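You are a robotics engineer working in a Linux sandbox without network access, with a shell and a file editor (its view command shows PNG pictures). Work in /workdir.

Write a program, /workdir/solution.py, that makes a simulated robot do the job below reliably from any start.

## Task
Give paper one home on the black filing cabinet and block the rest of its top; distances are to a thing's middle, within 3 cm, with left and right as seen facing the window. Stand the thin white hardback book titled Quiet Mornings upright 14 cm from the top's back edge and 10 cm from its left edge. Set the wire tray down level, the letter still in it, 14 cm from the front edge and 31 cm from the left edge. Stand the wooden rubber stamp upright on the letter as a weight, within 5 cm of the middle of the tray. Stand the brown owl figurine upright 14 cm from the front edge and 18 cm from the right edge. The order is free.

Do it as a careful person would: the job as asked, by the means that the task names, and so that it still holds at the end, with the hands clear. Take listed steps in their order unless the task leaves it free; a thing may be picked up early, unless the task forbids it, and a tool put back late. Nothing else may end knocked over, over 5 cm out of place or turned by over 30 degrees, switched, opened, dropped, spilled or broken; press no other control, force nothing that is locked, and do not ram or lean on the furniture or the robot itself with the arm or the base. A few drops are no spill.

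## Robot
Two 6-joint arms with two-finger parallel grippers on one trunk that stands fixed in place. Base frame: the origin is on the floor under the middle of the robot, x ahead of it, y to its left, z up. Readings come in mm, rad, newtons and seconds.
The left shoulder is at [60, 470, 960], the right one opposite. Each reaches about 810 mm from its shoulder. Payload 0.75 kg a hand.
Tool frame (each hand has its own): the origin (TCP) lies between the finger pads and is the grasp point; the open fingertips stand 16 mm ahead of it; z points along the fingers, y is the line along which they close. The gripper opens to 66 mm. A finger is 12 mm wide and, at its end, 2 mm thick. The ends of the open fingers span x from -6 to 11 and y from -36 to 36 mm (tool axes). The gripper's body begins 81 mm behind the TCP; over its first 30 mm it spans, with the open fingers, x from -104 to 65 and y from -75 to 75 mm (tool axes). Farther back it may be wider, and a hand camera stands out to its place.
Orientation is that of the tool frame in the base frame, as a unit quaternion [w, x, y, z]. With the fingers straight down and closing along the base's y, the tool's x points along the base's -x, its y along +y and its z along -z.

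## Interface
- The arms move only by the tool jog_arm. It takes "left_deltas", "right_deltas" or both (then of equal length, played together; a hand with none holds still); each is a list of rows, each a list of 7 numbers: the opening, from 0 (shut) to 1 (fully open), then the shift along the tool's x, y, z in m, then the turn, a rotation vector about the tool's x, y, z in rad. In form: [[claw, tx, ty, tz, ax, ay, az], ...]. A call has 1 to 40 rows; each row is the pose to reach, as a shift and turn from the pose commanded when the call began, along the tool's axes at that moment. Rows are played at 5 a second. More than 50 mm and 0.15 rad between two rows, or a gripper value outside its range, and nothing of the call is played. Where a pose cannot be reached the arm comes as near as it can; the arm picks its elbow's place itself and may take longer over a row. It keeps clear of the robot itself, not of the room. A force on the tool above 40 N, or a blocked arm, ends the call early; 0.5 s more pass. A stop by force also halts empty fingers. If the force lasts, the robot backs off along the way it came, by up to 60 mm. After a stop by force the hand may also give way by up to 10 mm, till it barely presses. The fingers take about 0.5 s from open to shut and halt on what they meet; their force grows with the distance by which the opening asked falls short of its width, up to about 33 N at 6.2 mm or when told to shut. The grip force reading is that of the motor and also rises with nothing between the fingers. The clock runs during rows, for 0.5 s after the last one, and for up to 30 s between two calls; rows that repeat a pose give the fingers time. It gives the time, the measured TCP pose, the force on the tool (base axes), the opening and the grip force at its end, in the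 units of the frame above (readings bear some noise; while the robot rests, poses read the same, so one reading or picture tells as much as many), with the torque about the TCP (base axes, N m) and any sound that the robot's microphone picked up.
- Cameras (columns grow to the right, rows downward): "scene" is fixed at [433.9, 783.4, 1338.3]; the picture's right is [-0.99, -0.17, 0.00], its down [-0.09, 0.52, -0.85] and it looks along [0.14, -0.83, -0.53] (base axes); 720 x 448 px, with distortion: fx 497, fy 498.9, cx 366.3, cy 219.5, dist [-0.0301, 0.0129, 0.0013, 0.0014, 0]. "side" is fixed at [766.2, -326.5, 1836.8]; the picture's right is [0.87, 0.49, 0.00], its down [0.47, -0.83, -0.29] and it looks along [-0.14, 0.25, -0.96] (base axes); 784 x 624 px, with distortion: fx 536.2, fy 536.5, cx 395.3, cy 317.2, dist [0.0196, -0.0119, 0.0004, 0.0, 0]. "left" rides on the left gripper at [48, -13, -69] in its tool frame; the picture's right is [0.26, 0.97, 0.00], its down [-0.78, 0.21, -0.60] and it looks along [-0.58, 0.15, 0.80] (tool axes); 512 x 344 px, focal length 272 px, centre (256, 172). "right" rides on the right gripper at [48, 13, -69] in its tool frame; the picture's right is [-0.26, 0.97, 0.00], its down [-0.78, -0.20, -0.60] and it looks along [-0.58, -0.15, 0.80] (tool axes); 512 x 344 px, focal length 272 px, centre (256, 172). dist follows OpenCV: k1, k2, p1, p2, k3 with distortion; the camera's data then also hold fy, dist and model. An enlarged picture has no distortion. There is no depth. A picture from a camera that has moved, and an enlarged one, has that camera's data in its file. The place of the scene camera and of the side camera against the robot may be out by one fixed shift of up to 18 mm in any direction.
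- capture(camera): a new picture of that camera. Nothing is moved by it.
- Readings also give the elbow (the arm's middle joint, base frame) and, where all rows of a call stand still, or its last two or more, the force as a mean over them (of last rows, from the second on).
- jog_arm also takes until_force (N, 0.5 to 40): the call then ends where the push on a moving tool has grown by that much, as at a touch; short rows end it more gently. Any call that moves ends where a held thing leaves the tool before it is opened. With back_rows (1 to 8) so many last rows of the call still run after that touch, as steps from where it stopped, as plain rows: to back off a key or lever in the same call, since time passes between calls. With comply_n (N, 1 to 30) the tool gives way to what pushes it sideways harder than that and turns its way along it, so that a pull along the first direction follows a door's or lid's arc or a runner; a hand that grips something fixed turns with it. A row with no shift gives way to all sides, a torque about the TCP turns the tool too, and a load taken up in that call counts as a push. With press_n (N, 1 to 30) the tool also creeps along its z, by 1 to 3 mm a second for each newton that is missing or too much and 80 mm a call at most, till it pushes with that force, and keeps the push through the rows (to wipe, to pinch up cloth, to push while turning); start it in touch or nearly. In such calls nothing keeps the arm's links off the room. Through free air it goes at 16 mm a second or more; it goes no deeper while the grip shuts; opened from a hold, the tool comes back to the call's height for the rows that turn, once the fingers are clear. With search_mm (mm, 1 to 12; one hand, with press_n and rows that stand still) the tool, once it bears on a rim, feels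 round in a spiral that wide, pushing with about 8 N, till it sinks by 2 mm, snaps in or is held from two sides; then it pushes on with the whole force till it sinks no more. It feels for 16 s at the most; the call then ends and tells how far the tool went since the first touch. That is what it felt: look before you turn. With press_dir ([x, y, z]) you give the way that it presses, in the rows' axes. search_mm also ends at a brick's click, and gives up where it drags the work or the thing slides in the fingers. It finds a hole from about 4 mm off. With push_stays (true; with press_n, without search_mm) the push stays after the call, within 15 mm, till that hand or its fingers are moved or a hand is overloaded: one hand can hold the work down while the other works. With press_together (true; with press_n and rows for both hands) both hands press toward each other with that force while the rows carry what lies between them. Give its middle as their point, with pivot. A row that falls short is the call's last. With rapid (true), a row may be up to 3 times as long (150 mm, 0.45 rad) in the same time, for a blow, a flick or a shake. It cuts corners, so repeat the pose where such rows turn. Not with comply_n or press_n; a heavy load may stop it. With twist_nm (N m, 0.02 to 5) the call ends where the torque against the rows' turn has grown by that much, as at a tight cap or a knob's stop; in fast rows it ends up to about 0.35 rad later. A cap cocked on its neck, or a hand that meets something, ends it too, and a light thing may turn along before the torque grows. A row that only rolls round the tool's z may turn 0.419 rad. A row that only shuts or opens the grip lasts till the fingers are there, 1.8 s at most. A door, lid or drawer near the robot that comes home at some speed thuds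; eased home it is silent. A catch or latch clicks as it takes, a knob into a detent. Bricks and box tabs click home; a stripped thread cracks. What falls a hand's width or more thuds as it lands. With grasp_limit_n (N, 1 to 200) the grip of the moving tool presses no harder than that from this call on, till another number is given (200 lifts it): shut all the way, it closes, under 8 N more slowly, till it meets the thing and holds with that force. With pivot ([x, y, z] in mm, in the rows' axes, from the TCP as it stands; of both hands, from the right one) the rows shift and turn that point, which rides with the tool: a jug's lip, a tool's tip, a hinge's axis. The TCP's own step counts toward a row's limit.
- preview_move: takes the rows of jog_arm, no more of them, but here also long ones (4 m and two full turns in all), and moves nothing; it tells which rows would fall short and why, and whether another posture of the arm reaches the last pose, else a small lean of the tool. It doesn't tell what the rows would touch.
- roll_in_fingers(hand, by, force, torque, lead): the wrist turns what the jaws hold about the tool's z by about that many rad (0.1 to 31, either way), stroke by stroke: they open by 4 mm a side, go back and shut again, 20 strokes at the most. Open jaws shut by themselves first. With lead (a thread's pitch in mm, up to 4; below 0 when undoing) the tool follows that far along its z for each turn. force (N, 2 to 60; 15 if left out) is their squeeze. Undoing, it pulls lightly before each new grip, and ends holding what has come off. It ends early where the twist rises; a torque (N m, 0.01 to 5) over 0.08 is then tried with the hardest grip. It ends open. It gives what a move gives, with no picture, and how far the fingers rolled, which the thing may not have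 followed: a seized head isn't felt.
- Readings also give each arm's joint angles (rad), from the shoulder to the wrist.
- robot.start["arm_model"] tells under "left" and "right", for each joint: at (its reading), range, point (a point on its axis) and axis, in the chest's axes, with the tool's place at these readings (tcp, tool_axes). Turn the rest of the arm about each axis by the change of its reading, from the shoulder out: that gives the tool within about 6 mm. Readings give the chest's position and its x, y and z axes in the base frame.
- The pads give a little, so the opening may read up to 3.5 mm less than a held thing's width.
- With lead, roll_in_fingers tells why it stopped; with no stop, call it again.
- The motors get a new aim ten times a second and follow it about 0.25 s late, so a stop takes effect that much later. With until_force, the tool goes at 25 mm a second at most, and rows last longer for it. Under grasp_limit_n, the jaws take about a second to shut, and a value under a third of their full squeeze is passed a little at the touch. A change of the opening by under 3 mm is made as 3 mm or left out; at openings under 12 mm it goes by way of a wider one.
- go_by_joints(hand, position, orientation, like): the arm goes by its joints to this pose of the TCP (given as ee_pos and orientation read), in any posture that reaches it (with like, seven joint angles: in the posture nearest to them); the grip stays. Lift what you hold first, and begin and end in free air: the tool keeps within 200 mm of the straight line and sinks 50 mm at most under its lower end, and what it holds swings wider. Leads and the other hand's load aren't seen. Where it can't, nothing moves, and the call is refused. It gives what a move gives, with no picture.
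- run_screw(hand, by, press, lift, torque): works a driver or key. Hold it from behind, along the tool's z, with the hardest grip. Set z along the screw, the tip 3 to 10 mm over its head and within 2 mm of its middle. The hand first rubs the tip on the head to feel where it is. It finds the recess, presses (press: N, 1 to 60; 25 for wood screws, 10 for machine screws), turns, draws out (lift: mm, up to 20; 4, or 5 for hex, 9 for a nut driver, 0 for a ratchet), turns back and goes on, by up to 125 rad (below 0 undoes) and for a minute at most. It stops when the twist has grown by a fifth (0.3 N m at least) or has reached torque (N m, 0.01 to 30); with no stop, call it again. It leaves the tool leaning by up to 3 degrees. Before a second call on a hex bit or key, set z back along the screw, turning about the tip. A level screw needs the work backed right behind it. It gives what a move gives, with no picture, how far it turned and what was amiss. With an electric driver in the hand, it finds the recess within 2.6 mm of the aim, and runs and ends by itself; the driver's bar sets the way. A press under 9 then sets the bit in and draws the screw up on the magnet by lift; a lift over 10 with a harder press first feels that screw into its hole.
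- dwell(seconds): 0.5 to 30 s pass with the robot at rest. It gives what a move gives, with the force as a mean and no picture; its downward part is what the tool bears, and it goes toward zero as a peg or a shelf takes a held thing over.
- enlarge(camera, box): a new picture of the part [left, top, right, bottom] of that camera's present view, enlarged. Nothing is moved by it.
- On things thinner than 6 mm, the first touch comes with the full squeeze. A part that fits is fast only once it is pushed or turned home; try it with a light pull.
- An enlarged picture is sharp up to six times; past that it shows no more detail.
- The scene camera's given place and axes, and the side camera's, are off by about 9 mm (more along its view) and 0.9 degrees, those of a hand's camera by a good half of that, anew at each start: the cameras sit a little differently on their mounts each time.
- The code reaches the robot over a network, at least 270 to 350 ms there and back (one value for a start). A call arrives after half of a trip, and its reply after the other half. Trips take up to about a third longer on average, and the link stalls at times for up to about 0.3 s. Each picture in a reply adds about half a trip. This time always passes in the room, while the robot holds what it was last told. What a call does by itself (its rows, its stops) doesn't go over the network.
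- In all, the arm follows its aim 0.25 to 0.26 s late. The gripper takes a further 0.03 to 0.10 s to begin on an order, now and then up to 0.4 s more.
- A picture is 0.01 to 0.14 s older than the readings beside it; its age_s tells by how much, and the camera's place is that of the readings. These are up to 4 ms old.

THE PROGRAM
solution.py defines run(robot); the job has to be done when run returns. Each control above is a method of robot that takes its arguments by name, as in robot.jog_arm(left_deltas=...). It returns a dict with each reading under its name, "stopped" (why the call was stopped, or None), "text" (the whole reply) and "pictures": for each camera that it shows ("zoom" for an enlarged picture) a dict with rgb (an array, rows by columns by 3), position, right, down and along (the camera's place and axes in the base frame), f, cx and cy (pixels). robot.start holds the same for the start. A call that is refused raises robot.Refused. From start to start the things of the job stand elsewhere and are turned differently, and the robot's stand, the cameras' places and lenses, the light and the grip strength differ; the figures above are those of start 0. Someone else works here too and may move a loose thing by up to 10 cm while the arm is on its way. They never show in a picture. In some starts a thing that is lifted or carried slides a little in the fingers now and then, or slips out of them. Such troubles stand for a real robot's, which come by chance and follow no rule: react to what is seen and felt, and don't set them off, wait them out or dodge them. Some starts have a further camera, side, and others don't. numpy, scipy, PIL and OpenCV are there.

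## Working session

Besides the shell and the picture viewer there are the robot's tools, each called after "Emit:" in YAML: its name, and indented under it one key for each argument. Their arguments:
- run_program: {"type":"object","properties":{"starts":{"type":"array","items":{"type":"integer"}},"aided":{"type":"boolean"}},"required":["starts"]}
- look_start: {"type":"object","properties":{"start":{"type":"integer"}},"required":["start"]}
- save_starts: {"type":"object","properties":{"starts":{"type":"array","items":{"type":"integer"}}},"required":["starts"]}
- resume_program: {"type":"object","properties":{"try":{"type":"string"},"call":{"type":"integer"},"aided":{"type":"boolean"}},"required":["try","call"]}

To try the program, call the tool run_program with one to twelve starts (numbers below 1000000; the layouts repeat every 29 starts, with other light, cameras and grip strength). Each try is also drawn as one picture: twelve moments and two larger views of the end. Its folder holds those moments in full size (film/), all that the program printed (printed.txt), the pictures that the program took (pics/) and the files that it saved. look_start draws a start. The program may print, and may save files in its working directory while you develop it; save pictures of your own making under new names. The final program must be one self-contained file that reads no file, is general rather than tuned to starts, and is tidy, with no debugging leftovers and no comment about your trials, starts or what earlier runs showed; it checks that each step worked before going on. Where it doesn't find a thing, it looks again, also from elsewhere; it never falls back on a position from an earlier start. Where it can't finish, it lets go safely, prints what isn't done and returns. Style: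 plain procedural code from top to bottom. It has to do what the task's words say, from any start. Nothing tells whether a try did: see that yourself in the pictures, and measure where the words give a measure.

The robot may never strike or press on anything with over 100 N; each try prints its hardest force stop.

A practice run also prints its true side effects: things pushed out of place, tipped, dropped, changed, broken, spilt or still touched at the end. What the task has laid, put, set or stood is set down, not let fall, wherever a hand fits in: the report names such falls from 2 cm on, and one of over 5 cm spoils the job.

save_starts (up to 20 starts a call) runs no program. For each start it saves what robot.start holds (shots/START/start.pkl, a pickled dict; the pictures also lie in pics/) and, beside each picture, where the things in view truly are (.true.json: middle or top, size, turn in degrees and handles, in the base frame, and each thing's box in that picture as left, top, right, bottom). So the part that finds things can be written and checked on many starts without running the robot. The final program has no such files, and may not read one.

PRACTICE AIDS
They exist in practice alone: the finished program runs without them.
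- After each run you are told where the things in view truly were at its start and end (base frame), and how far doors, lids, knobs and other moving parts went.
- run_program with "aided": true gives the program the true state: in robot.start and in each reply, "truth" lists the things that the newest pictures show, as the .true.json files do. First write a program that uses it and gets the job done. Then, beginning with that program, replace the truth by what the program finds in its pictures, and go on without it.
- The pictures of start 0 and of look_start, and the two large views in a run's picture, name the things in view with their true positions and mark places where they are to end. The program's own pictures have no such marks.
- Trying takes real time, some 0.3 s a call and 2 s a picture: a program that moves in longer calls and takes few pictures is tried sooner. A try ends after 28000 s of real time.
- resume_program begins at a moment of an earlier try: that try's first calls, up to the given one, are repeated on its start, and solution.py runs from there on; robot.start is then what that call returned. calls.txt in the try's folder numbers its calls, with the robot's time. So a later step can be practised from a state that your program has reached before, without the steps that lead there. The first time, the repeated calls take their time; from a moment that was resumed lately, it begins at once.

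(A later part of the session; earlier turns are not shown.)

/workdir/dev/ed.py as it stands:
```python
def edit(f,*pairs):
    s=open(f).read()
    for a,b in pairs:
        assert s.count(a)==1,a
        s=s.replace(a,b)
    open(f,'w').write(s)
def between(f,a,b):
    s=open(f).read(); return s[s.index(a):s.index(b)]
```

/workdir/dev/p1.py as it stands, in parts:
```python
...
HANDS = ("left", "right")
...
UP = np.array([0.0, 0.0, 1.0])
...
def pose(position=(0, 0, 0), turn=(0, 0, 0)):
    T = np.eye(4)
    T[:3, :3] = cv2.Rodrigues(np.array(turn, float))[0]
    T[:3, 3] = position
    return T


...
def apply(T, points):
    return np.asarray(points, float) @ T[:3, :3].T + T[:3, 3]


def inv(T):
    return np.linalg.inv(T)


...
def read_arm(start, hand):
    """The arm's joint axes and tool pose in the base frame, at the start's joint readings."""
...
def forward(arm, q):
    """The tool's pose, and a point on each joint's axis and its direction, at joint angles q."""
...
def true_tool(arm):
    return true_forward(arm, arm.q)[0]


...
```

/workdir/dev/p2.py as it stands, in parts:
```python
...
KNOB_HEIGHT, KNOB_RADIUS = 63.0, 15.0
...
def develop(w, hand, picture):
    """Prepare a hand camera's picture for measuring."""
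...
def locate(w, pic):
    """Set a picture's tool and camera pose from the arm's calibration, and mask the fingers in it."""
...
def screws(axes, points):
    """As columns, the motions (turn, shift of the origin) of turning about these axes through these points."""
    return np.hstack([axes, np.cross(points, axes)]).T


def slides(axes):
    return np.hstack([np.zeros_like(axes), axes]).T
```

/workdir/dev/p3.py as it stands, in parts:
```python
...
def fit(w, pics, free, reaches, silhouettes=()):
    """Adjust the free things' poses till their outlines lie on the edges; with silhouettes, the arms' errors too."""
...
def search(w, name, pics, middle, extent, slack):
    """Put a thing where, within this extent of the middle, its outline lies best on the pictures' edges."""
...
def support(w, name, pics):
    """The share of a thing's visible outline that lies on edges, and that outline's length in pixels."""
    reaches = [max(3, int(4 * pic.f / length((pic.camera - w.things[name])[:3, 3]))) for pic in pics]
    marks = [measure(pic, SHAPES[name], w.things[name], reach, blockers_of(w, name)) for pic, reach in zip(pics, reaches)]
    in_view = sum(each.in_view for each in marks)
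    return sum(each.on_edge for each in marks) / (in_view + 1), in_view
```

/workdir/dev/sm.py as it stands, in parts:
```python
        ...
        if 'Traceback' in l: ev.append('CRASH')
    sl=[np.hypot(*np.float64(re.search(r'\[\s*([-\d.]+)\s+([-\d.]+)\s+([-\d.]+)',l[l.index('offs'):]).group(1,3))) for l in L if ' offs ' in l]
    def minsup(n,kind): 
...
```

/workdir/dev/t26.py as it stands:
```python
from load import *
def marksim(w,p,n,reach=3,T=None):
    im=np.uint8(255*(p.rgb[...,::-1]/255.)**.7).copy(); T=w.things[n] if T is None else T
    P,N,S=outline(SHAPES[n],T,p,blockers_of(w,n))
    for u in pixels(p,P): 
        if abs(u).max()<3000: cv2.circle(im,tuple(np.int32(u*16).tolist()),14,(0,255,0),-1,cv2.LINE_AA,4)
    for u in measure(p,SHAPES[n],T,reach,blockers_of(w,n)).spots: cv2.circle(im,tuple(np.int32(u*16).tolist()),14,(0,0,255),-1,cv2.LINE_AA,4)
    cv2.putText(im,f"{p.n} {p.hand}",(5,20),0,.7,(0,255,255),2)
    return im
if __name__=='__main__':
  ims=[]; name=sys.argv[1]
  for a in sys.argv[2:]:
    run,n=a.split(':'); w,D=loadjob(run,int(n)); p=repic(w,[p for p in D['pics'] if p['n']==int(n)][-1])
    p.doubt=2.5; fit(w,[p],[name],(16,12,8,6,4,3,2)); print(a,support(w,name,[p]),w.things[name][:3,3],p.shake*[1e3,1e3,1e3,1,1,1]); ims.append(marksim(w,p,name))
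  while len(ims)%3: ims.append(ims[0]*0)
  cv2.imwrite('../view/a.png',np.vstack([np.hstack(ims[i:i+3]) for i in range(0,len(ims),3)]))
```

```bash
cd /workdir
ls runs/028_start1018/pics | head -5;  ls runs/028_start1018/pics | wc -l; awk '{printf "%s:%s:%s ", $1,$2,substr($4,1,1)}' runs/028_start1018/calls.txt
```

```text
000_left.json
000_left.png
000_right.json
000_right.png
000_scene.json
196
1:2.8:j 2:6.0:j 3:6.3:c 4:6.8:c 5:10.6:j 6:11.1:c 7:11.5:c 8:16.5:j 9:16.9:c 10:17.3:c 11:22.5:j 12:22.9:c 13:23.3:c 14:26.7:j 15:27.0:c 16:27.5:c 17:31.2:j 18:31.6:c 19:32.0:c 20:35.5:j 21:35.8:c 22:36.4:c 23:40.8:j 24:41.1:c 25:41.6:c 26:79.4:j 27:79.7:c 28:80.3:c 29:83.1:j 30:86.9:j 31:87.3:c 32:87.7:c 33:89.9:j 34:92.2:j 35:93.9:j 36:96.3:j 37:100.8:j 38:105.4:j 39:107.4:j 40:109.5:j 41:111.5:j 42:113.5:j 43:115.6:j 44:117.7:j 45:119.3:j 46:125.0:j 47:129.1:j 48:130.6:j 49:139.8:j 50:140.9:j 51:141.2:c 52:141.7:c 53:145.5:j 54:145.8:c 55:146.3:c 56:150.0:j 57:150.3:c 58:150.9:c 59:155.5:j 60:156.0:c 61:156.5:c 62:184.8:j 63:189.4:j 64:189.8:c 65:195.1:j 66:195.4:c 67:198.0:j 68:199.7:j 69:202.1:j 70:203.7:j 71:206.2:j 72:206.6:c 73:209.8:j 74:210.1:c 75:213.3:j 76:213.6:c 77:216.7:j 78:217.0:c 79:220.1:j 80:220.5:c 81:223.6:j 82:224.0:c 83:226.4:j 84:228.4:j 85:230.6:j 86:232.7:j 87:234.3:j 88:240.6:j 89:245.5:j 90:247.0:j 91:256.5:j 92:260.3:j 93:260.6:c 94:261.1:c 95:264.8:j 96:265.1:c 97:265.7:c 98:269.2:j 99:269.6:c 100:270.1:c 101:274.7:j 102:275.1:c 103:275.7:c 104:288.1:j 105:290.3:j 106:290.6:c 107:291.1:c 108:294.2:j 109:298.1:j 110:298.4:c 111:299.0:c 112:301.0:j 113:303.8:j 114:305.5:j 115:308.0:j 116:312.3:j 117:316.6:j 118:320.9:j 119:325.2:j 120:329.5:j 121:331.6:j 122:333.6:j 123:335.7:j 124:337.7:j 125:339.8:j 126:341.4:j 127:344.4:j 128:348.3:j 129:349.9:j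 130:359.1:j 131:360.1:j 132:360.5:c 133:361.0:c 134:364.7:j 135:365.1:c 136:365.6:c 137:369.0:j 138:369.3:c 139:369.9:c 140:374.7:j 141:375.1:c 142:375.6:c 143:386.8:j 144:387.1:c 145:387.5:c 146:392.1:j 147:392.5:c 148:393.0:c 149:395.2:j 150:398.2:j 151:399.9:j 152:404.3:j 153:408.6:j 154:413.1:j 155:417.3:j 156:421.0:j 157:421.4:c 158:421.8:c 159:425.2:j 160:427.5:j 161:429.6:j 162:431.3:j 163:436.1:j 164:440.2:j 165:441.7:j 166:450.5:j 167:450.8:c 168:451.3:c 169:455.2:j 170:455.6:c 171:456.1:c 172:459.6:j 173:459.9:c 174:460.5:c 175:465.0:j 176:465.3:c 177:465.8:c 178:476.8:j 179:477.1:c 180:477.7:c 181:482.1:j 182:482.5:c 183:482.9:c 184:486.1:j 185:486.4:c 186:486.9:c 187:513.5:j 188:517.9:j 189:518.2:c 190:518.7:c 191:521.3:j 192:525.4:j 193:527.6:j 194:529.8:j 195:531.9:j 196:534.1:j 197:534.5:c 198:535.0:c 199:537.4:j 200:539.7:j 201:541.4:j 202:543.6:j 203:545.3:j 204:547.8:j 205:549.8:j 206:551.5:j 207:556.4:j 208:561.3:j 209:566.2:j 210:568.2:j 211:570.3:j 212:572.4:j 213:574.4:j 214:576.4:j 215:578.1:j 216:584.3:j 217:588.4:j 218:589.8:j 219:599.5:j 220:604.3:j 221:604.8:c 222:605.3:c 223:609.0:j 224:609.3:c 225:609.8:c 226:613.3:j 227:613.7:c 228:614.2:c 229:618.8:j 230:619.0:c 231:619.5:c 232:628.6:j 233:629.0:c 234:629.5:c 235:633.9:j 236:634.2:c 237:634.7:c 238:637.7:j 239:638.0:c 240:638.5:c 
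```

View /workdir/runs/028_start1018/film.png

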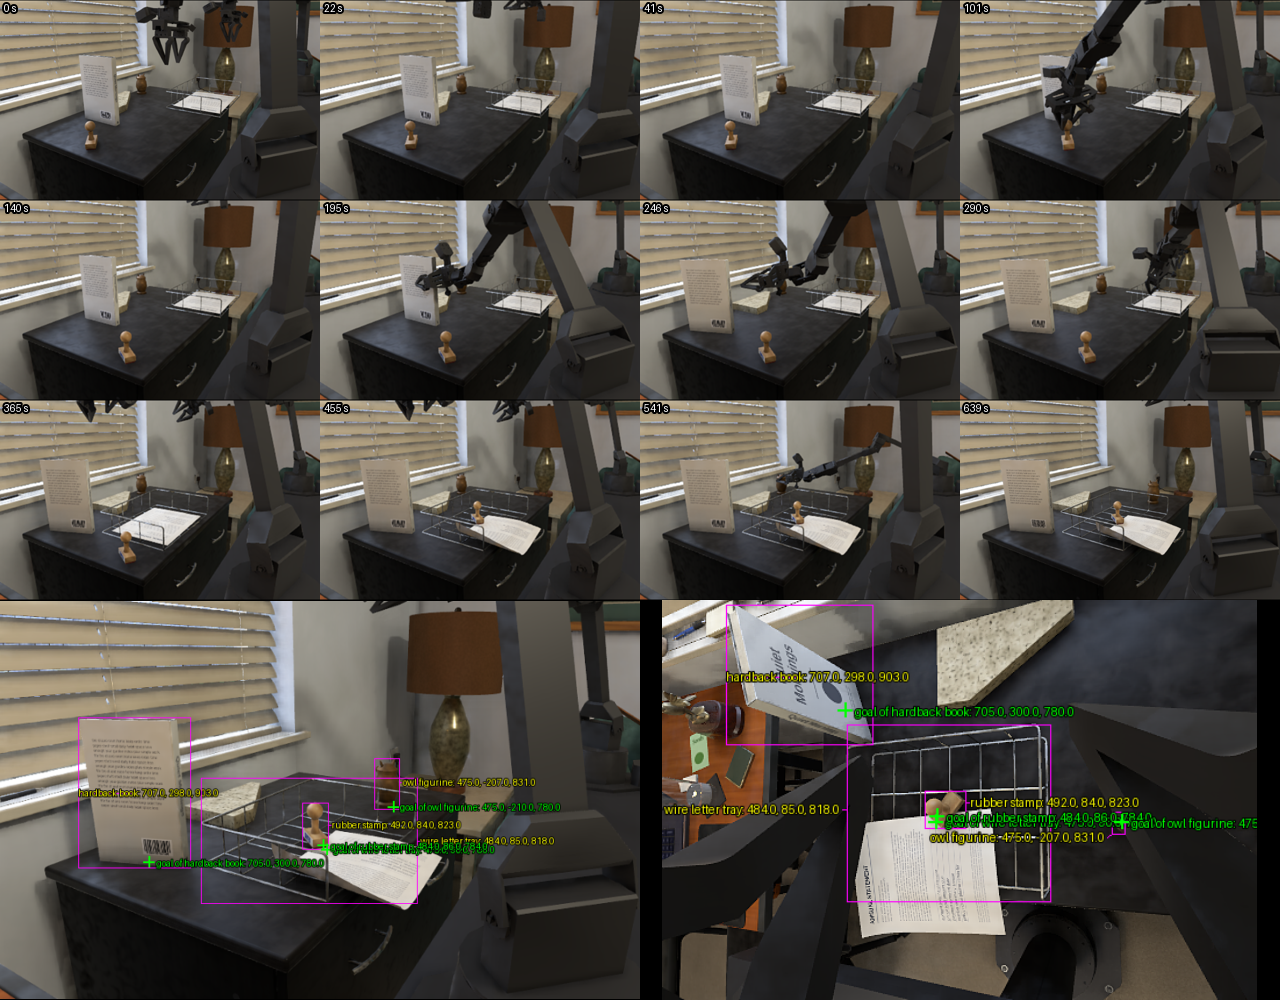

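```bash
cd /workdir; ls runs/028_start1018/pics | grep png | tr '\n' ' ' | tail -c 900; cd dev; cat resume.py; cat cfg.py; cat e11.py; cat lg.sh; cat t50.py; cat show.py; sh build.sh dbg.py
```

```text
.png 081_right.png 084_right.png 091_right.png 093_right.png 095_right.png 097_right.png 100_right.png 102_right.png 116_left.png 117_right.png 119_left.png 120_right.png 122_left.png 123_right.png 126_left.png 127_right.png 131_left.png 132_right.png 135_left.png 136_right.png 160_left.png 161_right.png 164_left.png 165_right.png 167_left.png 168_right.png 170_left.png 171_right.png 174_left.png 175_right.png 177_left.png 178_right.png 188_left.png 189_right.png 199_left.png 200_right.png 203_left.png 204_right.png 206_left.png 207_right.png 209_left.png 210_right.png 212_left.png 213_right.png 216_left.png 217_right.png 219_left.png 220_right.png 224_left.png 225_right.png 232_left.png 233_right.png 259_left.png 260_right.png 262_left.png 263_right.png 265_left.png 266_right.png 268_left.png 269_right.png 271_left.png 272_right.png 274_left.png 275_right.png 278_left.png 279_right.png 
def restore(robot, run, n):
    D = pickle.load(open(f'/workdir/runs/{run}/pics.pkl', 'rb')); P = [p for p in D['pics'] if p['n'] <= n]
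    w = SimpleNamespace(robot=robot, arms={h: read_arm(D['start'], h) for h in HANDS}, things=P[-1]['things'], lost=set(), held=None)
    for p in P: w.arms[p['hand']].errors = p['errors']
    note(w, robot.dwell(seconds=0.5))
    for a in w.arms.values(): a.opening = 0 if a.gap < 60 else FULL_OPENING
    return w
def lstr():
    t = TRUTH['letter']; c = np.array(t['own_corners']); return f"letter@{t['n']} {np.array(t['centre'])} z {c[:, 2]}"
SEED, RUN, CALL, CYCLES = 1, '020_start84', 113, 14

_plan0 = plan
RNG = np.random.default_rng(SEED)
def plan(w, name, goal):
    end, grips = _plan0(w, name, goal)
    return end @ pose(turn=(0, 0, RNG.uniform(-0.1, 0.7))), grips
SNAP = False
def _run(robot):
    w = restore(robot, RUN, CALL)
    res = []
    for k in range(CYCLES):
        goal = goal_of(w, 'stamp') + [*RNG.uniform(-25, 25, 2), 0]
        try: move_thing(w, 'stamp', goal)
        except Trouble as e: log('TROUBLE', e)
        photograph(w); t = TRUTH['rubber stamp']
        log('RESULT', k, tstr('stamp'), 'miss', np.array(t['centre'][:2]) - goal[:2], lstr())
        if t['tilt'] > 20: break
        w.things['stamp'] = at_rest(w, 'stamp', pose(t['centre'], np.radians(t['yaw']) * UP))
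grep -v "follow True.* 200 \|cal True\| rest \| off " /workdir/runs/$1/log.txt | sed 's/(the readings.*//; s/the force on the tool passed its limit at//; s/STOPPED stopped in//; s/  */ /g; s/\[ /[/g'
import pickle,sys,numpy as np
np.set_printoptions(precision=1,suppress=True,linewidth=200)
d=pickle.load(open(f'../runs/{sys.argv[1]}/pics.pkl','rb'))
lo,hi=int(sys.argv[2]),int(sys.argv[3]); h=sys.argv[4]
for j in d['jogs']:
    if lo<=j['n']<=hi:
        rows=j['a'].get(h+'_deltas')
        print(j['n'],round(j['t'],1),j['st'],j[h]['ee_pos'],j[h]['opening'],j[h]['wrist_force'],len(rows) if rows else None, np.array(rows[-1])*[66,1000,1000,1000,57,57,57] if rows else '')
import pickle,sys,cv2,numpy as np
D=pickle.load(open(sys.argv[1]+'/pics.pkl','rb')); lo,hi=int(sys.argv[2]),int(sys.argv[3]); hand=sys.argv[4] if len(sys.argv)>4 else None
P=[p for p in D['pics'] if lo<=p['n']<=hi and (hand in(None,'both') or p['hand']==hand)]
ims=[]
for p in P:
    im=p['rgb'][...,::-1].copy(); cv2.putText(im,f"{p['n']} {p['hand']}",(5,20),0,.7,(0,255,0),2); ims.append(im)
    t=p['truth'].get('letter')
    if t and len(sys.argv)>5: print(p['n'],t['n'],t['centre'],t.get('own_corners'))
c=3 if len(ims)>4 else 2
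while len(ims)%c: ims.append(ims[0]*0)
im=np.vstack([np.hstack(ims[i:i+c]) for i in range(0,len(ims),c)])
s=min(1,1300/im.shape[1],1100/im.shape[0]); cv2.imwrite('/workdir/view/a.png',cv2.resize(im,None,fx=s,fy=s,interpolation=cv2.INTER_AREA))
```

Emit:
run_program:
  starts: [1018]
  aided: true

```text
start 1018: the program ran to its end; ended at 622 s after 260 calls; force stops 1, the hardest at 40 N; side effects: none; picture: runs/030_start1018/film.png
truly, at the start (base frame, mm): hardback book middle [683.0, 179.0, 903.0], turned -90.0 degrees; filing cabinet top top [590.0, 5.0, 780.0], turned -90.0 degrees; wire letter tray middle [429.0, -252.0, 818.0], turned -89.0 degrees; rubber stamp middle [569.0, 338.0, 819.0], turned 130.0 degrees; wire letter tray top [429.0, -251.0, 784.0], turned -89.0 degrees; owl figurine middle [783.0, -222.0, 831.0], turned 69.0 degrees; letter middle [426.0, -251.0, 784.0], its own corners [[320.0, -392.0, 784.0], [536.0, -389.0, 784.0], [532.0, -110.0, 785.0], [316.0, -113.0, 784.0]], 100% lying open
truly, at the end (base frame, mm): hardback book middle [709.0, 297.0, 903.0], turned -70.0 degrees; filing cabinet top top [590.0, 5.0, 780.0], turned -90.0 degrees; wire letter tray middle [483.0, 87.0, 818.0], turned -90.0 degrees; rubber stamp middle [490.0, 85.0, 823.0], turned 142.0 degrees; wire letter tray top [482.0, 87.0, 784.0], turned -90.0 degrees; owl figurine middle [476.0, -210.0, 831.0], turned 57.0 degrees; letter middle [435.0, 133.0, 796.0], its own corners [[330.0, -4.0, 783.0], [546.0, 1.0, 786.0], [543.0, 257.0, 792.0], [327.0, 259.0, 783.0]], 95% lying open
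truly, parts that move: seventh blind slat turns from 0 (shut) to 85 (open) degrees: 0 at the start, 0 to 0 on the way, 0 at the end; eighth blind slat turns from 0 (shut) to 85 (open) degrees: 0 at the start, 0 to 0 on the way, 0 at the end; sixth blind slat turns from 0 (shut) to 85 (open) degrees: 0 at the start, 0 to 0 on the way, 0 at the end; ninth blind slat turns from 0 (shut) to 85 (open) degrees: 0 at the start, 0 to 0 on the way, 0 at the end; fifth blind slat turns from 0 (shut) to 85 (open) degrees: 0 at the start, 0 to 0 on the way, 0 at the end; fourth blind slat turns from 0 (shut) to 85 (open) degrees: 0 at the start, 0 to 0 on the way, 0 at the end; third blind slat turns from 0 (shut) to 85 (open) degrees: 0 at the start, 0 to 0 on the way, 0 at the end; second blind slat turns from 0 (shut) to 85 (open) degrees: 0 at the start, 0 to 0 on the way, 0 at the end
Not done, or not seen in place: letter
```

```bash
cd /workdir/dev; cp clean_v1.py ../solution.py; sh lg.sh 030_start1018 | awk '/plan stamp/{c++} c>=2' | head -40; python show.py ../runs/030_start1018 150 185 both l; python t50.py 030_start1018 155 182 left
```

```text
[156 372s] plan stamp [483.1 93.3 784.5] {'left': [0.39, -0.13, -0.91]}
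[159 383s] close True stamp [426.9 347.9 780. ] -31.9 tilt 0.0 0.96 344 [3.7 0.2 1. ] [-0.7 -1. -0.4] @159 [430 343 819] yaw 147.0 z [780 858] tilt 0
[160 388s] glide [1. -0.9 -0.7]
[162 388s] close True stamp [429.6 348.9 780. ] -31.4 tilt 0.0 0.97 507 [0.4 2.7 2.3] [-0.8 -1. -0.4] @162 [430 343 819] yaw 147.0 z [780 858] tilt 0
[165 395s] shut stamp l [432.7 346.8 849.9] gap 27.6 F [3 0 0] @165 [431 343 819] yaw 147.0 z [780 858] tilt 0
[166 400s] glide [-2.3 -0.2 -0.1]
[167 400s] way stamp l [430.3 346.4 948.8] gap 27.6 F [0 -1 -10] @167 [428 342 917] yaw 147.0 z [878 956] tilt 1
[168 404s] glide [0.1 0.7 -0.6]
[169 404s] way stamp l [450.6 262.1 949.7] gap 27.6 F [-12 9 -2] @169 [448 258 918] yaw 147.0 z [879 957] tilt 0
[170 409s] glide [2.1 1. -0.8]
[171 409s] way stamp l [470.3 177.2 951. ] gap 27.6 F [-13 10 -2] @171 [466 173 919] yaw 146.0 z [880 958] tilt 0
[172 414s] glide [0.4 -0.1 -3.6]
[173 414s] way stamp l [486.4 90.8 949.7] gap 27.6 F [-15 16 -4] @173 [482 85 920] yaw 145.0 z [881 959] tilt 0
[174 418s] glide [-0.9 -2.4 0.7]
[176 418s] close True stamp [472.4 91.4 824.7] -29.7 tilt 2.0 0.77 362 [0.6 0.4 -0.8] [-0.6 -0.8 -0.9] @176 [481 84 854] yaw 145.0 z [815 893] tilt 1
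[177 422s] glide [0.7 1.5 0.3]
[178 424s] glide [-0.3 0.6 -0.7]
[179 426s] glide [1.3 -0.9 1.1]
[180 426s] down stamp l [495.7 91.5 854.6] gap 27.4 F [4 -2 6] @180 [491 87 824] yaw 141.0 z [784 864] tilt 2
[183 437s] glide [-2.1 1. -0.2]
[196 462s] follow False letter 200 [479.6 94.9 788.6] -0.0 0.31 2999 @190 [435 133 796] yaw None z [0] tilt None
[205 481s] follow False letter 200 [479.6 94.9 788.6] -0.0 0.24 5235 @205 [435 133 796] yaw None z [0] tilt None
[205 481s] plan owl [480. -205.5 780. ] {'right': [0.96, 0.18, -0.2]}
[209 509s] close True owl [790.3 -216.2 780. ] 0.4 tilt 0.0 0.93 392 [-1. -0.8 -0.6] [0.7 -0.4 -0.2] @209 [783 -222 831] yaw 69.0 z [780 882] tilt 0
[210 512s] glide [1. -0.1 0.9]
[211 517s] glide [-2.6 2.7 -4.8]
[212 519s] glide [0.8 -0.3 -0.3]
[214 519s] close True owl [789.5 -216.2 780. ] 0.4 tilt 0.0 0.84 408 [-1.1 -0.6 -0.4] [1.3 -0.2 1.7] @214 [783 -222 831] yaw 69.0 z [780 882] tilt 0
[217 526s] shut owl r [786.9 -216.7 863.3] gap 44.3 F [-15 -2 0] @217 [782 -223 831] yaw 67.0 z [780 882] tilt 0
[218 528s] glide [6.3 2.9 -4.2]
[219 528s] way owl r [793.4 -214.5 875.2] gap 44.3 F [-19 -2 9] @219 [789 -221 844] yaw 67.0 z [792 895] tilt 0
[220 530s] row 5 (right hand): 40 N 
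[222 537s] glide [0.4 -2.1 -8.3]
[223 539s] glide [3.8 1.4 -1.5]
[224 539s] way owl r [687.6 -212.2 877.9] gap 44.1 F [-6 -4 -8] @224 [684 -217 847] yaw 63.0 z [796 898] tilt 0
[225 544s] glide [2.1 1. 4.7]
[226 544s] way owl r [582.8 -209. 884.1] gap 44.1 F [14 8 -13] @226 [579 -214 853] yaw 61.0 z [801 904] tilt 1
[227 550s] glide [0.2 -0.2 0.3]
[228 550s] way owl r [477.6 -206.4 879.7] gap 44.1 F [6 6 -12] @228 [475 -211 849] yaw 57.0 z [797 901] tilt 1
[229 552s] glide [-0.8 0.2 0.5]
150 150 [479.0, 88.0, 784.0] [[371.0, -51.0, 784.0], [586.0, -52.0, 784.0], [588.0, 226.0, 785.0], [372.0, 228.0, 784.0]]
150 150 [479.0, 88.0, 784.0] [[371.0, -51.0, 784.0], [586.0, -52.0, 784.0], [588.0, 226.0, 785.0], [372.0, 228.0, 784.0]]
153 150 [479.0, 88.0, 784.0] [[371.0, -51.0, 784.0], [586.0, -52.0, 784.0], [588.0, 226.0, 785.0], [372.0, 228.0, 784.0]]
153 150 [479.0, 88.0, 784.0] [[371.0, -51.0, 784.0], [586.0, -52.0, 784.0], [588.0, 226.0, 785.0], [372.0, 228.0, 784.0]]
156 150 [479.0, 88.0, 784.0] [[371.0, -51.0, 784.0], [586.0, -52.0, 784.0], [588.0, 226.0, 785.0], [372.0, 228.0, 784.0]]
156 150 [479.0, 88.0, 784.0] [[371.0, -51.0, 784.0], [586.0, -52.0, 784.0], [588.0, 226.0, 785.0], [372.0, 228.0, 784.0]]
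159 159 [479.0, 88.0, 784.0] [[371.0, -51.0, 784.0], [586.0, -52.0, 784.0], [588.0, 226.0, 785.0], [372.0, 228.0, 784.0]]
159 159 [479.0, 88.0, 784.0] [[371.0, -51.0, 784.0], [586.0, -52.0, 784.0], [588.0, 226.0, 785.0], [372.0, 228.0, 784.0]]
162 162 [479.0, 88.0, 784.0] [[371.0, -51.0, 784.0], [586.0, -52.0, 784.0], [588.0, 226.0, 785.0], [372.0, 228.0, 784.0]]
162 162 [479.0, 88.0, 784.0] [[371.0, -51.0, 784.0], [586.0, -52.0, 784.0], [588.0, 226.0, 785.0], [372.0, 228.0, 784.0]]
167 167 [479.0, 88.0, 784.0] [[371.0, -51.0, 784.0], [586.0, -52.0, 784.0], [588.0, 226.0, 785.0], [372.0, 228.0, 784.0]]
169 169 [479.0, 88.0, 784.0] [[371.0, -51.0, 784.0], [586.0, -52.0, 784.0], [588.0, 226.0, 785.0], [372.0, 228.0, 784.0]]
171 171 [479.0, 88.0, 784.0] [[371.0, -51.0, 784.0], [586.0, -52.0, 784.0], [588.0, 226.0, 785.0], [372.0, 228.0, 784.0]]
173 173 [479.0, 88.0, 784.0] [[371.0, -51.0, 784.0], [586.0, -52.0, 784.0], [588.0, 226.0, 785.0], [372.0, 228.0, 784.0]]
176 176 [479.0, 88.0, 784.0] [[371.0, -51.0, 784.0], [586.0, -52.0, 784.0], [588.0, 226.0, 785.0], [372.0, 228.0, 784.0]]
176 176 [479.0, 88.0, 784.0] [[371.0, -51.0, 784.0], [586.0, -52.0, 784.0], [588.0, 226.0, 785.0], [372.0, 228.0, 784.0]]
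180 180 [465.0, 99.0, 784.0] [[356.0, -40.0, 784.0], [572.0, -41.0, 784.0], [574.0, 238.0, 785.0], [358.0, 239.0, 784.0]]
157 383.0 None [400.9, 351.8, 922.5] 65.9 [13.8, -6.3, -1.2] 34 [  66.  -380.3 -117.9  124.1   50.6    9.4 -163. ]
160 388.2 None [434.0, 342.5, 849.0] 65.9 [-11.9, 3.2, 4.0] 16 [66.   2.1  2.8 87.2 -1.3  1.2 -0.2]
163 391.1 None [435.5, 344.1, 849.4] 65.9 [8.8, -3.6, 0.9] 4 [66.  -0.6  1.  -4.1 -0.  -0.4 -0.2]
164 393.2 None [434.7, 343.8, 849.3] 27.6 [4.9, -3.1, 0.1] 6 [0. 0. 0. 0. 0. 0. 0.]
165 395.0 None [434.7, 344.1, 849.4] 27.6 [3.0, -0.2, 0.1] 4 [ 0.  -0.6 -0.  -0.4  0.  -0.1  0. ]
166 399.5 None [431.2, 341.6, 947.2] 27.6 [0.6, -1.2, -10.3] 18 [  0.  -46.1  -4.1 -96.5   0.8  -1.    0.2]
168 404.2 None [450.4, 257.0, 948.2] 27.6 [-12.0, 9.0, -2.9] 17 [  0.  -33.1 -76.   30.7   0.2   2.2   0.9]
170 409.0 None [468.2, 171.2, 949.7] 27.6 [-13.1, 10.8, -2.4] 17 [  0.  -38.2 -77.   17.8   0.6   0.3   1. ]
172 413.7 None [483.1, 84.1, 949.7] 27.6 [-15.1, 16.9, -4.8] 17 [  0.  -38.4 -77.   16.5   0.9  -0.1   0.7]
174 417.9 None [482.7, 82.9, 884.4] 27.6 [2.2, -2.8, 5.7] 14 [ 0.  30.3  4.  63.2  0.1  0.1 -0.4]
177 422.0 None [493.1, 88.3, 864.0] 27.6 [2.1, -3.0, 5.9] 10 [ 0.   1.   9.1 22.5  2.9 -1.2  2.3]
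178 424.3 None [492.3, 87.9, 856.5] 27.6 [-2.7, 0.2, 5.0] 7 [ 0.   2.8 -1.5  5.7  0.4  0.1  0.4]
179 426.3 None [493.9, 86.6, 854.2] 27.4 [4.4, -2.9, 6.9] 6 [ 0.   0.7  0.2  3.2 -0.1 -0.4 -0. ]
181 428.3 None [493.6, 86.7, 854.1] 27.4 [-1.9, 2.5, -1.9] 4 [  0.   -8.1  -3.1 -10.6   0.5  -1.2  -0. ]
182 433.2 None [492.8, 86.8, 853.6] 65.9 [-1.6, 0.5, -2.3] 19 [66.  0.  0.  0.  0.  0.  0.]
```

View /workdir/view/a.png

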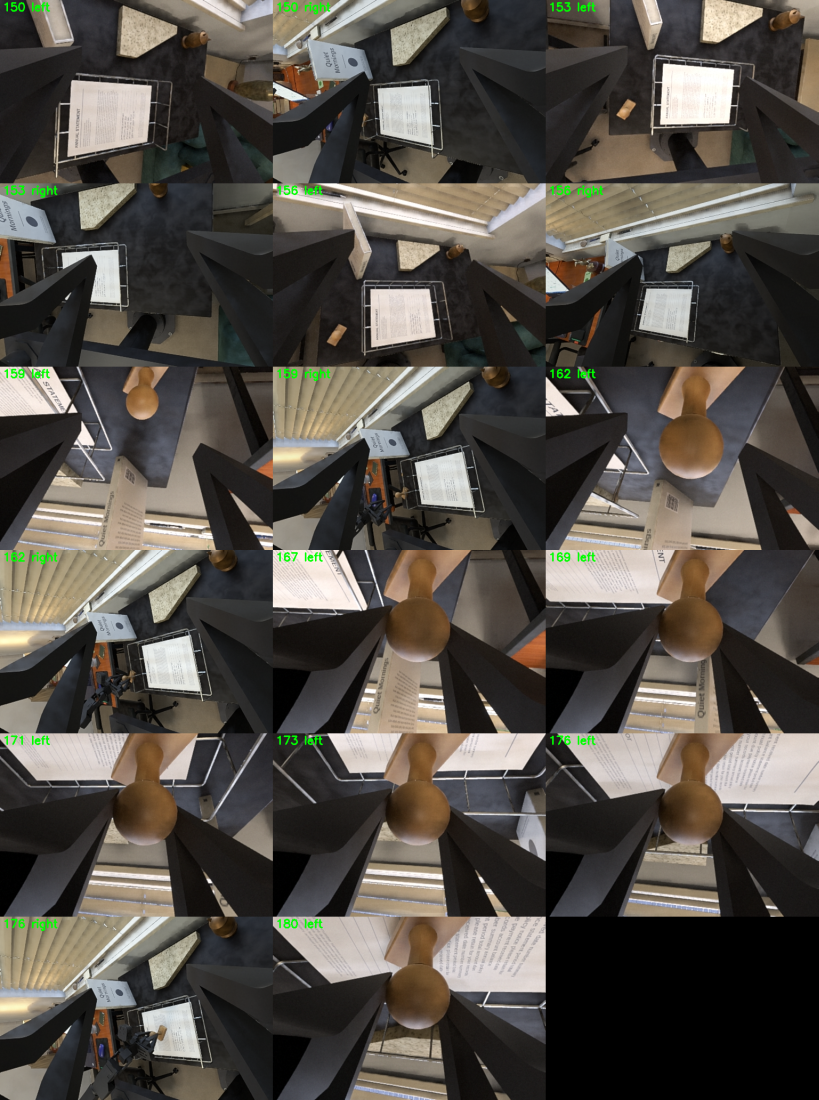

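```bash
cd /workdir/dev; cat > t60.py <<'E'
import glob,re,sys,numpy as np
np.set_printoptions(precision=1,suppress=True,linewidth=200)
F=lambda s:np.float64(s.split())
for r in sorted(sum([glob.glob('../runs/'+g) for g in sys.argv[1:]],[])):
    try: L=open(r+'/log.txt').read().split('\n')
    except: continue
    for i,l in enumerate(L):
        m=re.search(r'close (\w+) stamp \[(.*?)\] \S+ tilt (\S+) (\S+) (\d+) .*@\d+ \[(.*?)\] yaw \S+ z \[(.*?)\] tilt (\d+)',l)
        if m and F(m[7])[0]>795:
            g=re.search(r'glide \[(.*?)\]',L[i-1]); 
            d=[x for x in L[i:i+8] if 'down stamp' in x]; dm=d and re.search(r'z \[(.*?)\] tilt (\d+)',d[0])
            e=F(m[2]); t=F(m[6]); tz=F(m[7])[0]
            print(r[8:].ljust(14),m[1][0],'seen-true',np.r_[e[:2]-t[:2],e[2]-tz],'kin-true z %5.1f'%(814.5+F(g[1])[2]-tz) if g else '','tilt',m[3],m[8],'sup',m[4],m[5],'| down',dm and (F(dm[1])[0]-784,dm[2]))
E
python t60.py '020_*' '021_*' '022_*' '023_*' '024_*' '025_*' '026_*' '030_*' | sed 's/np.float64//'
```

```text
020_start29    T seen-true [-2.7  5.1  0.3] kin-true z   1.8 tilt 7.1 0 sup 0.75 350 | down ((0.0), '7')
020_start35    T seen-true [0.8 2.1 2.3] kin-true z  -4.1 tilt 1.5 1 sup 0.66 495 | down ((5.0), '1')
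020_start48    T seen-true [ 7.2 -4.5  2.7] kin-true z  -2.0 tilt 1.6 1 sup 0.68 385 | down ((1.0), '2')
020_start50    T seen-true [ 7.2 -2.7  1.9] kin-true z  -1.7 tilt 1.1 0 sup 0.79 499 | down ((9.0), '0')
020_start58    T seen-true [-1.5  2.8  3. ] kin-true z   0.4 tilt 3.5 0 sup 0.73 445 | down ((0.0), '4')
020_start61    T seen-true [0.4 6.6 1.8] kin-true z   0.0 tilt 3.4 0 sup 0.81 353 | down ((4.0), '3')
020_start71    T seen-true [-1.5  3.5  3.8] kin-true z   5.1 tilt 11.3 2 sup 0.66 595 | down ((-1.0), '13')
020_start84    T seen-true [ 4.1 -7.8  2.5] kin-true z  -8.0 tilt 3.1 2 sup 0.69 565 | down ((6.0), '1')
023_start84    T seen-true [-5.6  1.5  3.8] kin-true z  -4.0 tilt 2.6 2 sup 0.74 574 | down ((6.0), '1')
023_start84    T seen-true [-6.6  2.6 -2.3] kin-true z  -1.1 tilt 2.0 2 sup 0.83 413 | down ((2.0), '0')
023_start84    T seen-true [-4.3  3.4 -3.9] kin-true z  -0.8 tilt 1.4 1 sup 0.76 440 | down ((3.0), '1')
023_start84    T seen-true [-5.5 -4.7  0.6] kin-true z  -0.7 tilt 2.4 2 sup 0.95 434 | down ((7.0), '1')
023_start84    T seen-true [-3.3  0.  -1.4] kin-true z  -2.5 tilt 2.3 1 sup 0.76 604 | down ((3.0), '2')
023_start84    T seen-true [-2.7 -1.4 -2.4] kin-true z  -1.2 tilt 2.7 3 sup 0.81 457 | down ((6.0), '1')
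023_start84    T seen-true [-8.  -4.1  0.4] kin-true z   0.6 tilt 1.8 1 sup 0.85 488 | down ((2.0), '0')
023_start84    T seen-true [-9.  -8.  -1.3] kin-true z  -1.8 tilt 0.7 1 sup 0.81 560 | down ((5.0), '1')
023_start84    T seen-true [-2.4  6.7 -2.9] kin-true z   1.2 tilt 5.0 4 sup 0.70 553 | down ((6.0), '1')
023_start84    T seen-true [ 0.1 -3.7 -2.7] kin-true z  -1.4 tilt 0.2 1 sup 0.76 484 | down ((6.0), '0')
023_start84    T seen-true [-3.9  0.1 -0.4] kin-true z  -0.3 tilt 1.8 1 sup 0.84 420 | down ((4.0), '1')
023_start84    T seen-true [-3.1 -4.1 -2. ] kin-true z   6.4 tilt 1.8 1 sup 0.80 438 | down ((3.0), '2')
023_start84    T seen-true [  0.8 -10.2  -1.9] kin-true z  -0.3 tilt 1.5 2 sup 0.64 503 | down ((3.0), '2')
023_start84    T seen-true [-6.5 -6.2 -0.4] kin-true z  -0.7 tilt 2.0 2 sup 0.85 532 | down ((4.0), '0')
024_start100   T seen-true [-0.4  6.3  0.7] kin-true z   0.2 tilt 1.0 0 sup 0.77 507 | down ((6.0), '1')
024_start101   T seen-true [ 5.6 -3.1  0.3] kin-true z  -3.2 tilt 1.4 1 sup 0.96 439 | down ((9.0), '0')
024_start102   T seen-true [ 3.5 -2.   1.5] kin-true z  -2.4 tilt 13.2 0 sup 0.65 626 | down ((1.0), '13')
024_start68    T seen-true [ 0.6 -2.5  2.4] kin-true z  -0.7 tilt 2.2 3 sup 0.82 401 | down ((8.0), '1')
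024_start70    T seen-true [ 6.3 -3.1  2. ] kin-true z   0.0 tilt 1.5 1 sup 0.81 500 | down ((2.0), '1')
024_start71    T seen-true [0.  7.1 2.4] kin-true z   0.7 tilt 2.2 1 sup 0.72 584 | down ((2.0), '2')
024_start74    T seen-true [-7.9  3.8  3.4] kin-true z  -1.9 tilt 2.6 2 sup 0.80 430 | down ((6.0), '2')
024_start84    T seen-true [ 2.6 -6.3  1.5] kin-true z  -5.6 tilt 2.1 2 sup 0.76 544 | down ((8.0), '1')
025_start0     T seen-true [-7.7  1.   9.1] kin-true z   0.6 tilt 3.7 2 sup 0.59 376 | down ((3.0), '2')
025_start103   T seen-true [-7.2  4.   5.6] kin-true z  -1.2 tilt 4.1 4 sup 0.85 460 | down ((4.0), '1')
025_start104   T seen-true [ 0.3 -1.9  3.2] kin-true z   3.5 tilt 1.9 2 sup 0.79 584 | down ((6.0), '1')
025_start105   T seen-true [2.1 8.4 1.9] kin-true z   1.8 tilt 0.9 1 sup 0.78 505 | down ((4.0), '1')
025_start107   T seen-true [-1.7  1.9  1. ] kin-true z  -0.7 tilt 1.7 1 sup 0.83 386 | down ((10.0), '1')
025_start108   T seen-true [10.6 -1.3 -0.4] kin-true z  -1.2 tilt 4.5 1 sup 0.57 508 | down ((14.0), '4')
025_start109   T seen-true [-0.6  5.   2. ] kin-true z   0.5 tilt 2.5 1 sup 0.92 381 | down ((6.0), '2')
025_start110   T seen-true [-0.2  0.   3.6] kin-true z  -0.3 tilt 1.7 1 sup 0.97 390 | down ((7.0), '2')
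025_start111   T seen-true [2.  0.2 2.3] kin-true z  -1.0 tilt 3.0 2 sup 0.78 507 | down ((9.0), '1')
025_start112   T seen-true [-2.3 -2.5  3.3] kin-true z  -1.9 tilt 2.6 2 sup 0.78 535 | down ((5.0), '1')
025_start114   T seen-true [3.8 1.2 0.7] kin-true z  -1.2 tilt 1.3 0 sup 0.77 563 | down ((8.0), '0')
026_start106   T seen-true [10.7 -2.2 -0.2] kin-true z  -2.7 tilt 1.7 0 sup 0.69 489 | down ((6.0), '2')
026_start113   T seen-true [ 4.1 -4.2  1.3] kin-true z  -5.0 tilt 0.7 1 sup 0.84 545 | down ((8.0), '1')
026_start115   T seen-true [-4.5 -5.   7.5] kin-true z  -4.0 tilt 5.1 0 sup 0.72 459 | down ((1.0), '5')
026_start116   T seen-true [ 6.9 -1.  -2.4] kin-true z   0.7 tilt 0.8 0 sup 0.88 434 | down ((6.0), '1')
026_start117   T seen-true [2.2 1.6 0. ] kin-true z   0.2 tilt 0.6 0 sup 0.87 451 | down ((8.0), '1')
026_start118   T seen-true [-3.3 -6.4  1. ] kin-true z  -1.0 tilt 1.5 0 sup 1.00 453 | down ((12.0), '2')
026_start119   T seen-true [-1.7  7.1  3.7] kin-true z   1.0 tilt 1.1 1 sup 0.85 416 | down ((5.0), '1')
026_start120   T seen-true [2.4 2.9 3.2] kin-true z  -1.4 tilt 4.0 1 sup 0.70 453 | down ((5.0), '4')
026_start121   T seen-true [-3.5  1.9  0.7] kin-true z  -1.8 tilt 2.8 1 sup 0.91 430 | down ((5.0), '2')
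026_start122   T seen-true [4.9 0.8 3.8] kin-true z  -2.7 tilt 3.5 2 sup 0.85 488 | down ((10.0), '1')
026_start123   T seen-true [ 9.  -1.1  0.7] kin-true z  -1.2 tilt 1.3 1 sup 0.89 431 | down ((12.0), '1')
026_start124   T seen-true [ 3.4 -2.5  0.3] kin-true z  -2.4 tilt 0.3 0 sup 0.91 496 | down ((7.0), '0')
030_start1018  T seen-true [-8.6  7.4  9.7] kin-true z   0.2 tilt 2.0 1 sup 0.77 362 | down ((0.0), '2')
```

```bash
cd /workdir/dev; cat t53.py; cat > t61.py <<'E'
# offline test of the hover look
import glob,re,sys,pickle,numpy as np,os
src=''.join(open(f'p{k}.py').read() for k in range(1,6)); exec(src)
np.set_printoptions(precision=1,suppress=True,linewidth=200)
if not os.path.exists('hover.pkl'):
    C=[]
    for r in sorted(sum([glob.glob('../runs/'+g) for g in ('020_*','023_*','024_*','025_*','026_*','030_*')],[])):
        L=open(r+'/log.txt').read().split('\n'); D=None
        for l in L:
            m=re.search(r'^\[(\d+) .*close (\w+) stamp .* z \[(\d+) ',l)
            if m and int(m[3])>795:
                D=D or pickle.load(open(r+'/pics.pkl','rb')); n=int(m[1])
                P=[p for p in D['pics'] if p['n']==n]
                C.append((r[8:],n,{h:read_arm(D['start'],h) for h in HANDS},P))
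    pickle.dump(C,open('hover.pkl','wb'))
C=pickle.load(open('hover.pkl','rb'))
def world(c):
    r,n,arms,P=c
    w=SimpleNamespace(arms=pickle.loads(pickle.dumps(arms)),things=dict(P[0]['things']),lost=set(),held='stamp')
    for p in P: a=w.arms[p['hand']]; a.errors=p['errors'].copy(); a.q=p['q']; a.gap=p['gap']
    pics=[]
    for p in P:
        a=w.arms[p['hand']]; cam=forward(a,a.q)[0]@p['mount']
        pics.append(locate(w,develop(w,p['hand'],dict(rgb=p['rgb'],position=cam[:3,3],right=cam[:3,0],down=cam[:3,1],along=cam[:3,2],f=p['f'],cx=256,cy=172))))
    return w,pics,P[0]['truth']['rubber stamp']
def trial(tag,fr,reaches,verbose=False,disturb=None):
    global freedoms
    f0=freedoms; R=[]
    if fr: freedoms=lambda w,n: fr(w.things[n])
    for c in C:
        w,pics,t=world(c); hand=min(HANDS,key=lambda h:w.arms[h].gap); kin=w.things['stamp']
        if disturb: w.things['stamp']=disturb(kin)
        for p in pics: p.doubt=2.5 if p.hand==hand else 1
        fit(w,pics,['stamp'],reaches); T=w.things['stamp']; pic=[p for p in pics if p.hand==hand][0]
        seen=pose((true_tool(w.arms[hand])@inv(pic.tool)@T-T)[:3,3])@T
        tz=t['centre'][2]-39
        R.append([seen[2,3]-tz,T[2,3]-tz,kin[2,3]-tz,np.degrees(np.arccos(min(1,T[2,2]))),t['tilt'],support(w,'stamp',pics)[0]*100])
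        if verbose: print(c[0],c[1],np.array(R[-1]))
    freedoms=f0; R=np.array(R)
    print(tag.ljust(22),*['%s %4.1f sd %3.1f [%4.1f %4.1f] |'%(k,x.mean(),x.std(),x.min(),x.max()) for k,x in zip(('seen','world','kin','tilt'),(*R.T[:3],R[:,3]-R[:,4]))],'sup',np.percentile(R[:,5],[0,10,50]))
    return R
knob=lambda T:apply(T,KNOB_HEIGHT*UP)[None]
swing=lambda T:np.hstack([slides(UP[None]),screws(np.eye(3),knob(T))])
upright=lambda T:np.hstack([slides(UP[None]),screws(UP[None],knob(T))])
BIG=(28,20,16,12,8,6,4,3,2); MID=BIG[2:]; SM=BIG[4:]
if __name__=='__main__':
    for a,f in (('free',None),('swing',swing),('upright',upright)):
        for b,r in (('big',BIG),('mid',MID),('small',SM)): trial(a+' '+b,f,r)
E
time python t61.py
```

```text
# refit of logged close looks: name RUN:n ... -> view/a.png
from t26 import *
name=sys.argv[1]; ims=[]
for a in sys.argv[2:]:
    run,n=a.split(':'); n=int(n); w,D=loadjob(run,n)
    pics=[repic(w,p) for p in D['pics'] if n-1<=p['n']<=n]
    own=min(pics,key=lambda p:length(p.tool[:3,3]-w.things[name][:3,3])); own.doubt=2.5
    if w.things[name][2,3]>795: w.held=name
    fit(w,pics,[name],(28,20,16,12,8,6,4,3,2))
    print(a,w.things[name][:3,3],own.truth[{'owl':'owl figurine','stamp':'rubber stamp'}[name]]['centre'],*['%.2f %.0f |'%support(w,name,[p]) for p in sorted(pics,key=lambda p:p is not own)],own.shake[3:])
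    ims.append(marksim(w,own,name))
while len(ims)%3: ims.append(ims[0]*0)
im=np.vstack([np.hstack(ims[i:i+3]) for i in range(0,len(ims),3)]); cv2.imwrite('../view/a.png',cv2.resize(im,None,fx=.9,fy=.9,interpolation=cv2.INTER_AREA))Traceback (most recent call last):
  File "/workdir/dev/t61.py", line 14, in <module>
    C.append((r[8:],n,{h:read_arm(D['start'],h) for h in HANDS},P))
                         ~~~~~~~~^^^^^^^^^^^^^^
  File "<string>", line 87, in read_arm
KeyError: 'left'

real	0m2.974s
user	0m0.966s
sys	0m0.751s
```

```bash
cd /workdir/dev; python - <<'E'
from ed import edit
edit('t61.py',("{h:read_arm(D['start'],h) for h in HANDS}","{h:read_arm((pickle.load(open('../runs/020_start84/pics.pkl','rb')) if '023' in r else D)['start'],h) for h in HANDS}"))
E
time python t61.py
```

```text
free big               seen  0.8 sd 2.5 [-5.1  8.8] | world  0.8 sd 2.8 [-4.9  9.2] | kin -1.5 sd 2.4 [-9.0  6.4] | tilt  1.5 sd 2.3 [-0.8 10.1] | sup [51.2 71.1 85.8]
free mid               seen  0.2 sd 1.9 [-3.6  3.6] | world  0.0 sd 2.1 [-5.5  3.6] | kin -1.5 sd 2.4 [-9.0  6.4] | tilt  1.2 sd 1.9 [-1.5  8.1] | sup [40.9 69.7 86.2]
free small             seen -0.1 sd 2.2 [-7.3  3.9] | world -0.0 sd 2.2 [-7.0  4.2] | kin -1.5 sd 2.4 [-9.0  6.4] | tilt  1.5 sd 1.9 [-1.3  8.3] | sup [22.7 41.2 77.8]
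swing big              seen  0.4 sd 1.8 [-3.3  4.2] | world  0.5 sd 1.9 [-3.4  5.4] | kin -1.5 sd 2.4 [-9.0  6.4] | tilt  1.2 sd 1.9 [-1.9  7.1] | sup [48.4 70.9 85. ]
swing mid              seen -0.1 sd 2.0 [-5.0  3.8] | world -0.2 sd 1.9 [-4.8  3.5] | kin -1.5 sd 2.4 [-9.0  6.4] | tilt  1.2 sd 1.9 [-1.9  6.4] | sup [41.2 63.1 84.2]
swing small            seen -0.6 sd 2.3 [-8.1  3.7] | world -0.5 sd 2.4 [-8.7  3.8] | kin -1.5 sd 2.4 [-9.0  6.4] | tilt  0.7 sd 1.5 [-3.0  4.8] | sup [25.3 34.6 75.7]
upright big            seen  0.3 sd 1.9 [-3.5  4.3] | world  0.4 sd 2.0 [-6.8  4.7] | kin -1.5 sd 2.4 [-9.0  6.4] | tilt -1.0 sd 1.0 [-3.9  0.3] | sup [44.4 63.2 83.9]
upright mid            seen -0.3 sd 2.5 [-11.1  4.1] | world -0.4 sd 2.5 [-12.8  3.5] | kin -1.5 sd 2.4 [-9.0  6.4] | tilt -1.0 sd 1.0 [-3.9  0.3] | sup [30.9 55.7 83. ]
upright small          seen -0.8 sd 2.7 [-10.9  3.4] | world -0.7 sd 2.8 [-12.8  2.9] | kin -1.5 sd 2.4 [-9.0  6.4] | tilt -1.0 sd 1.0 [-3.9  0.3] | sup [24.7 36.1 74.9]
real	2m0.585s
user	1m51.665s
sys	0m3.276s
```

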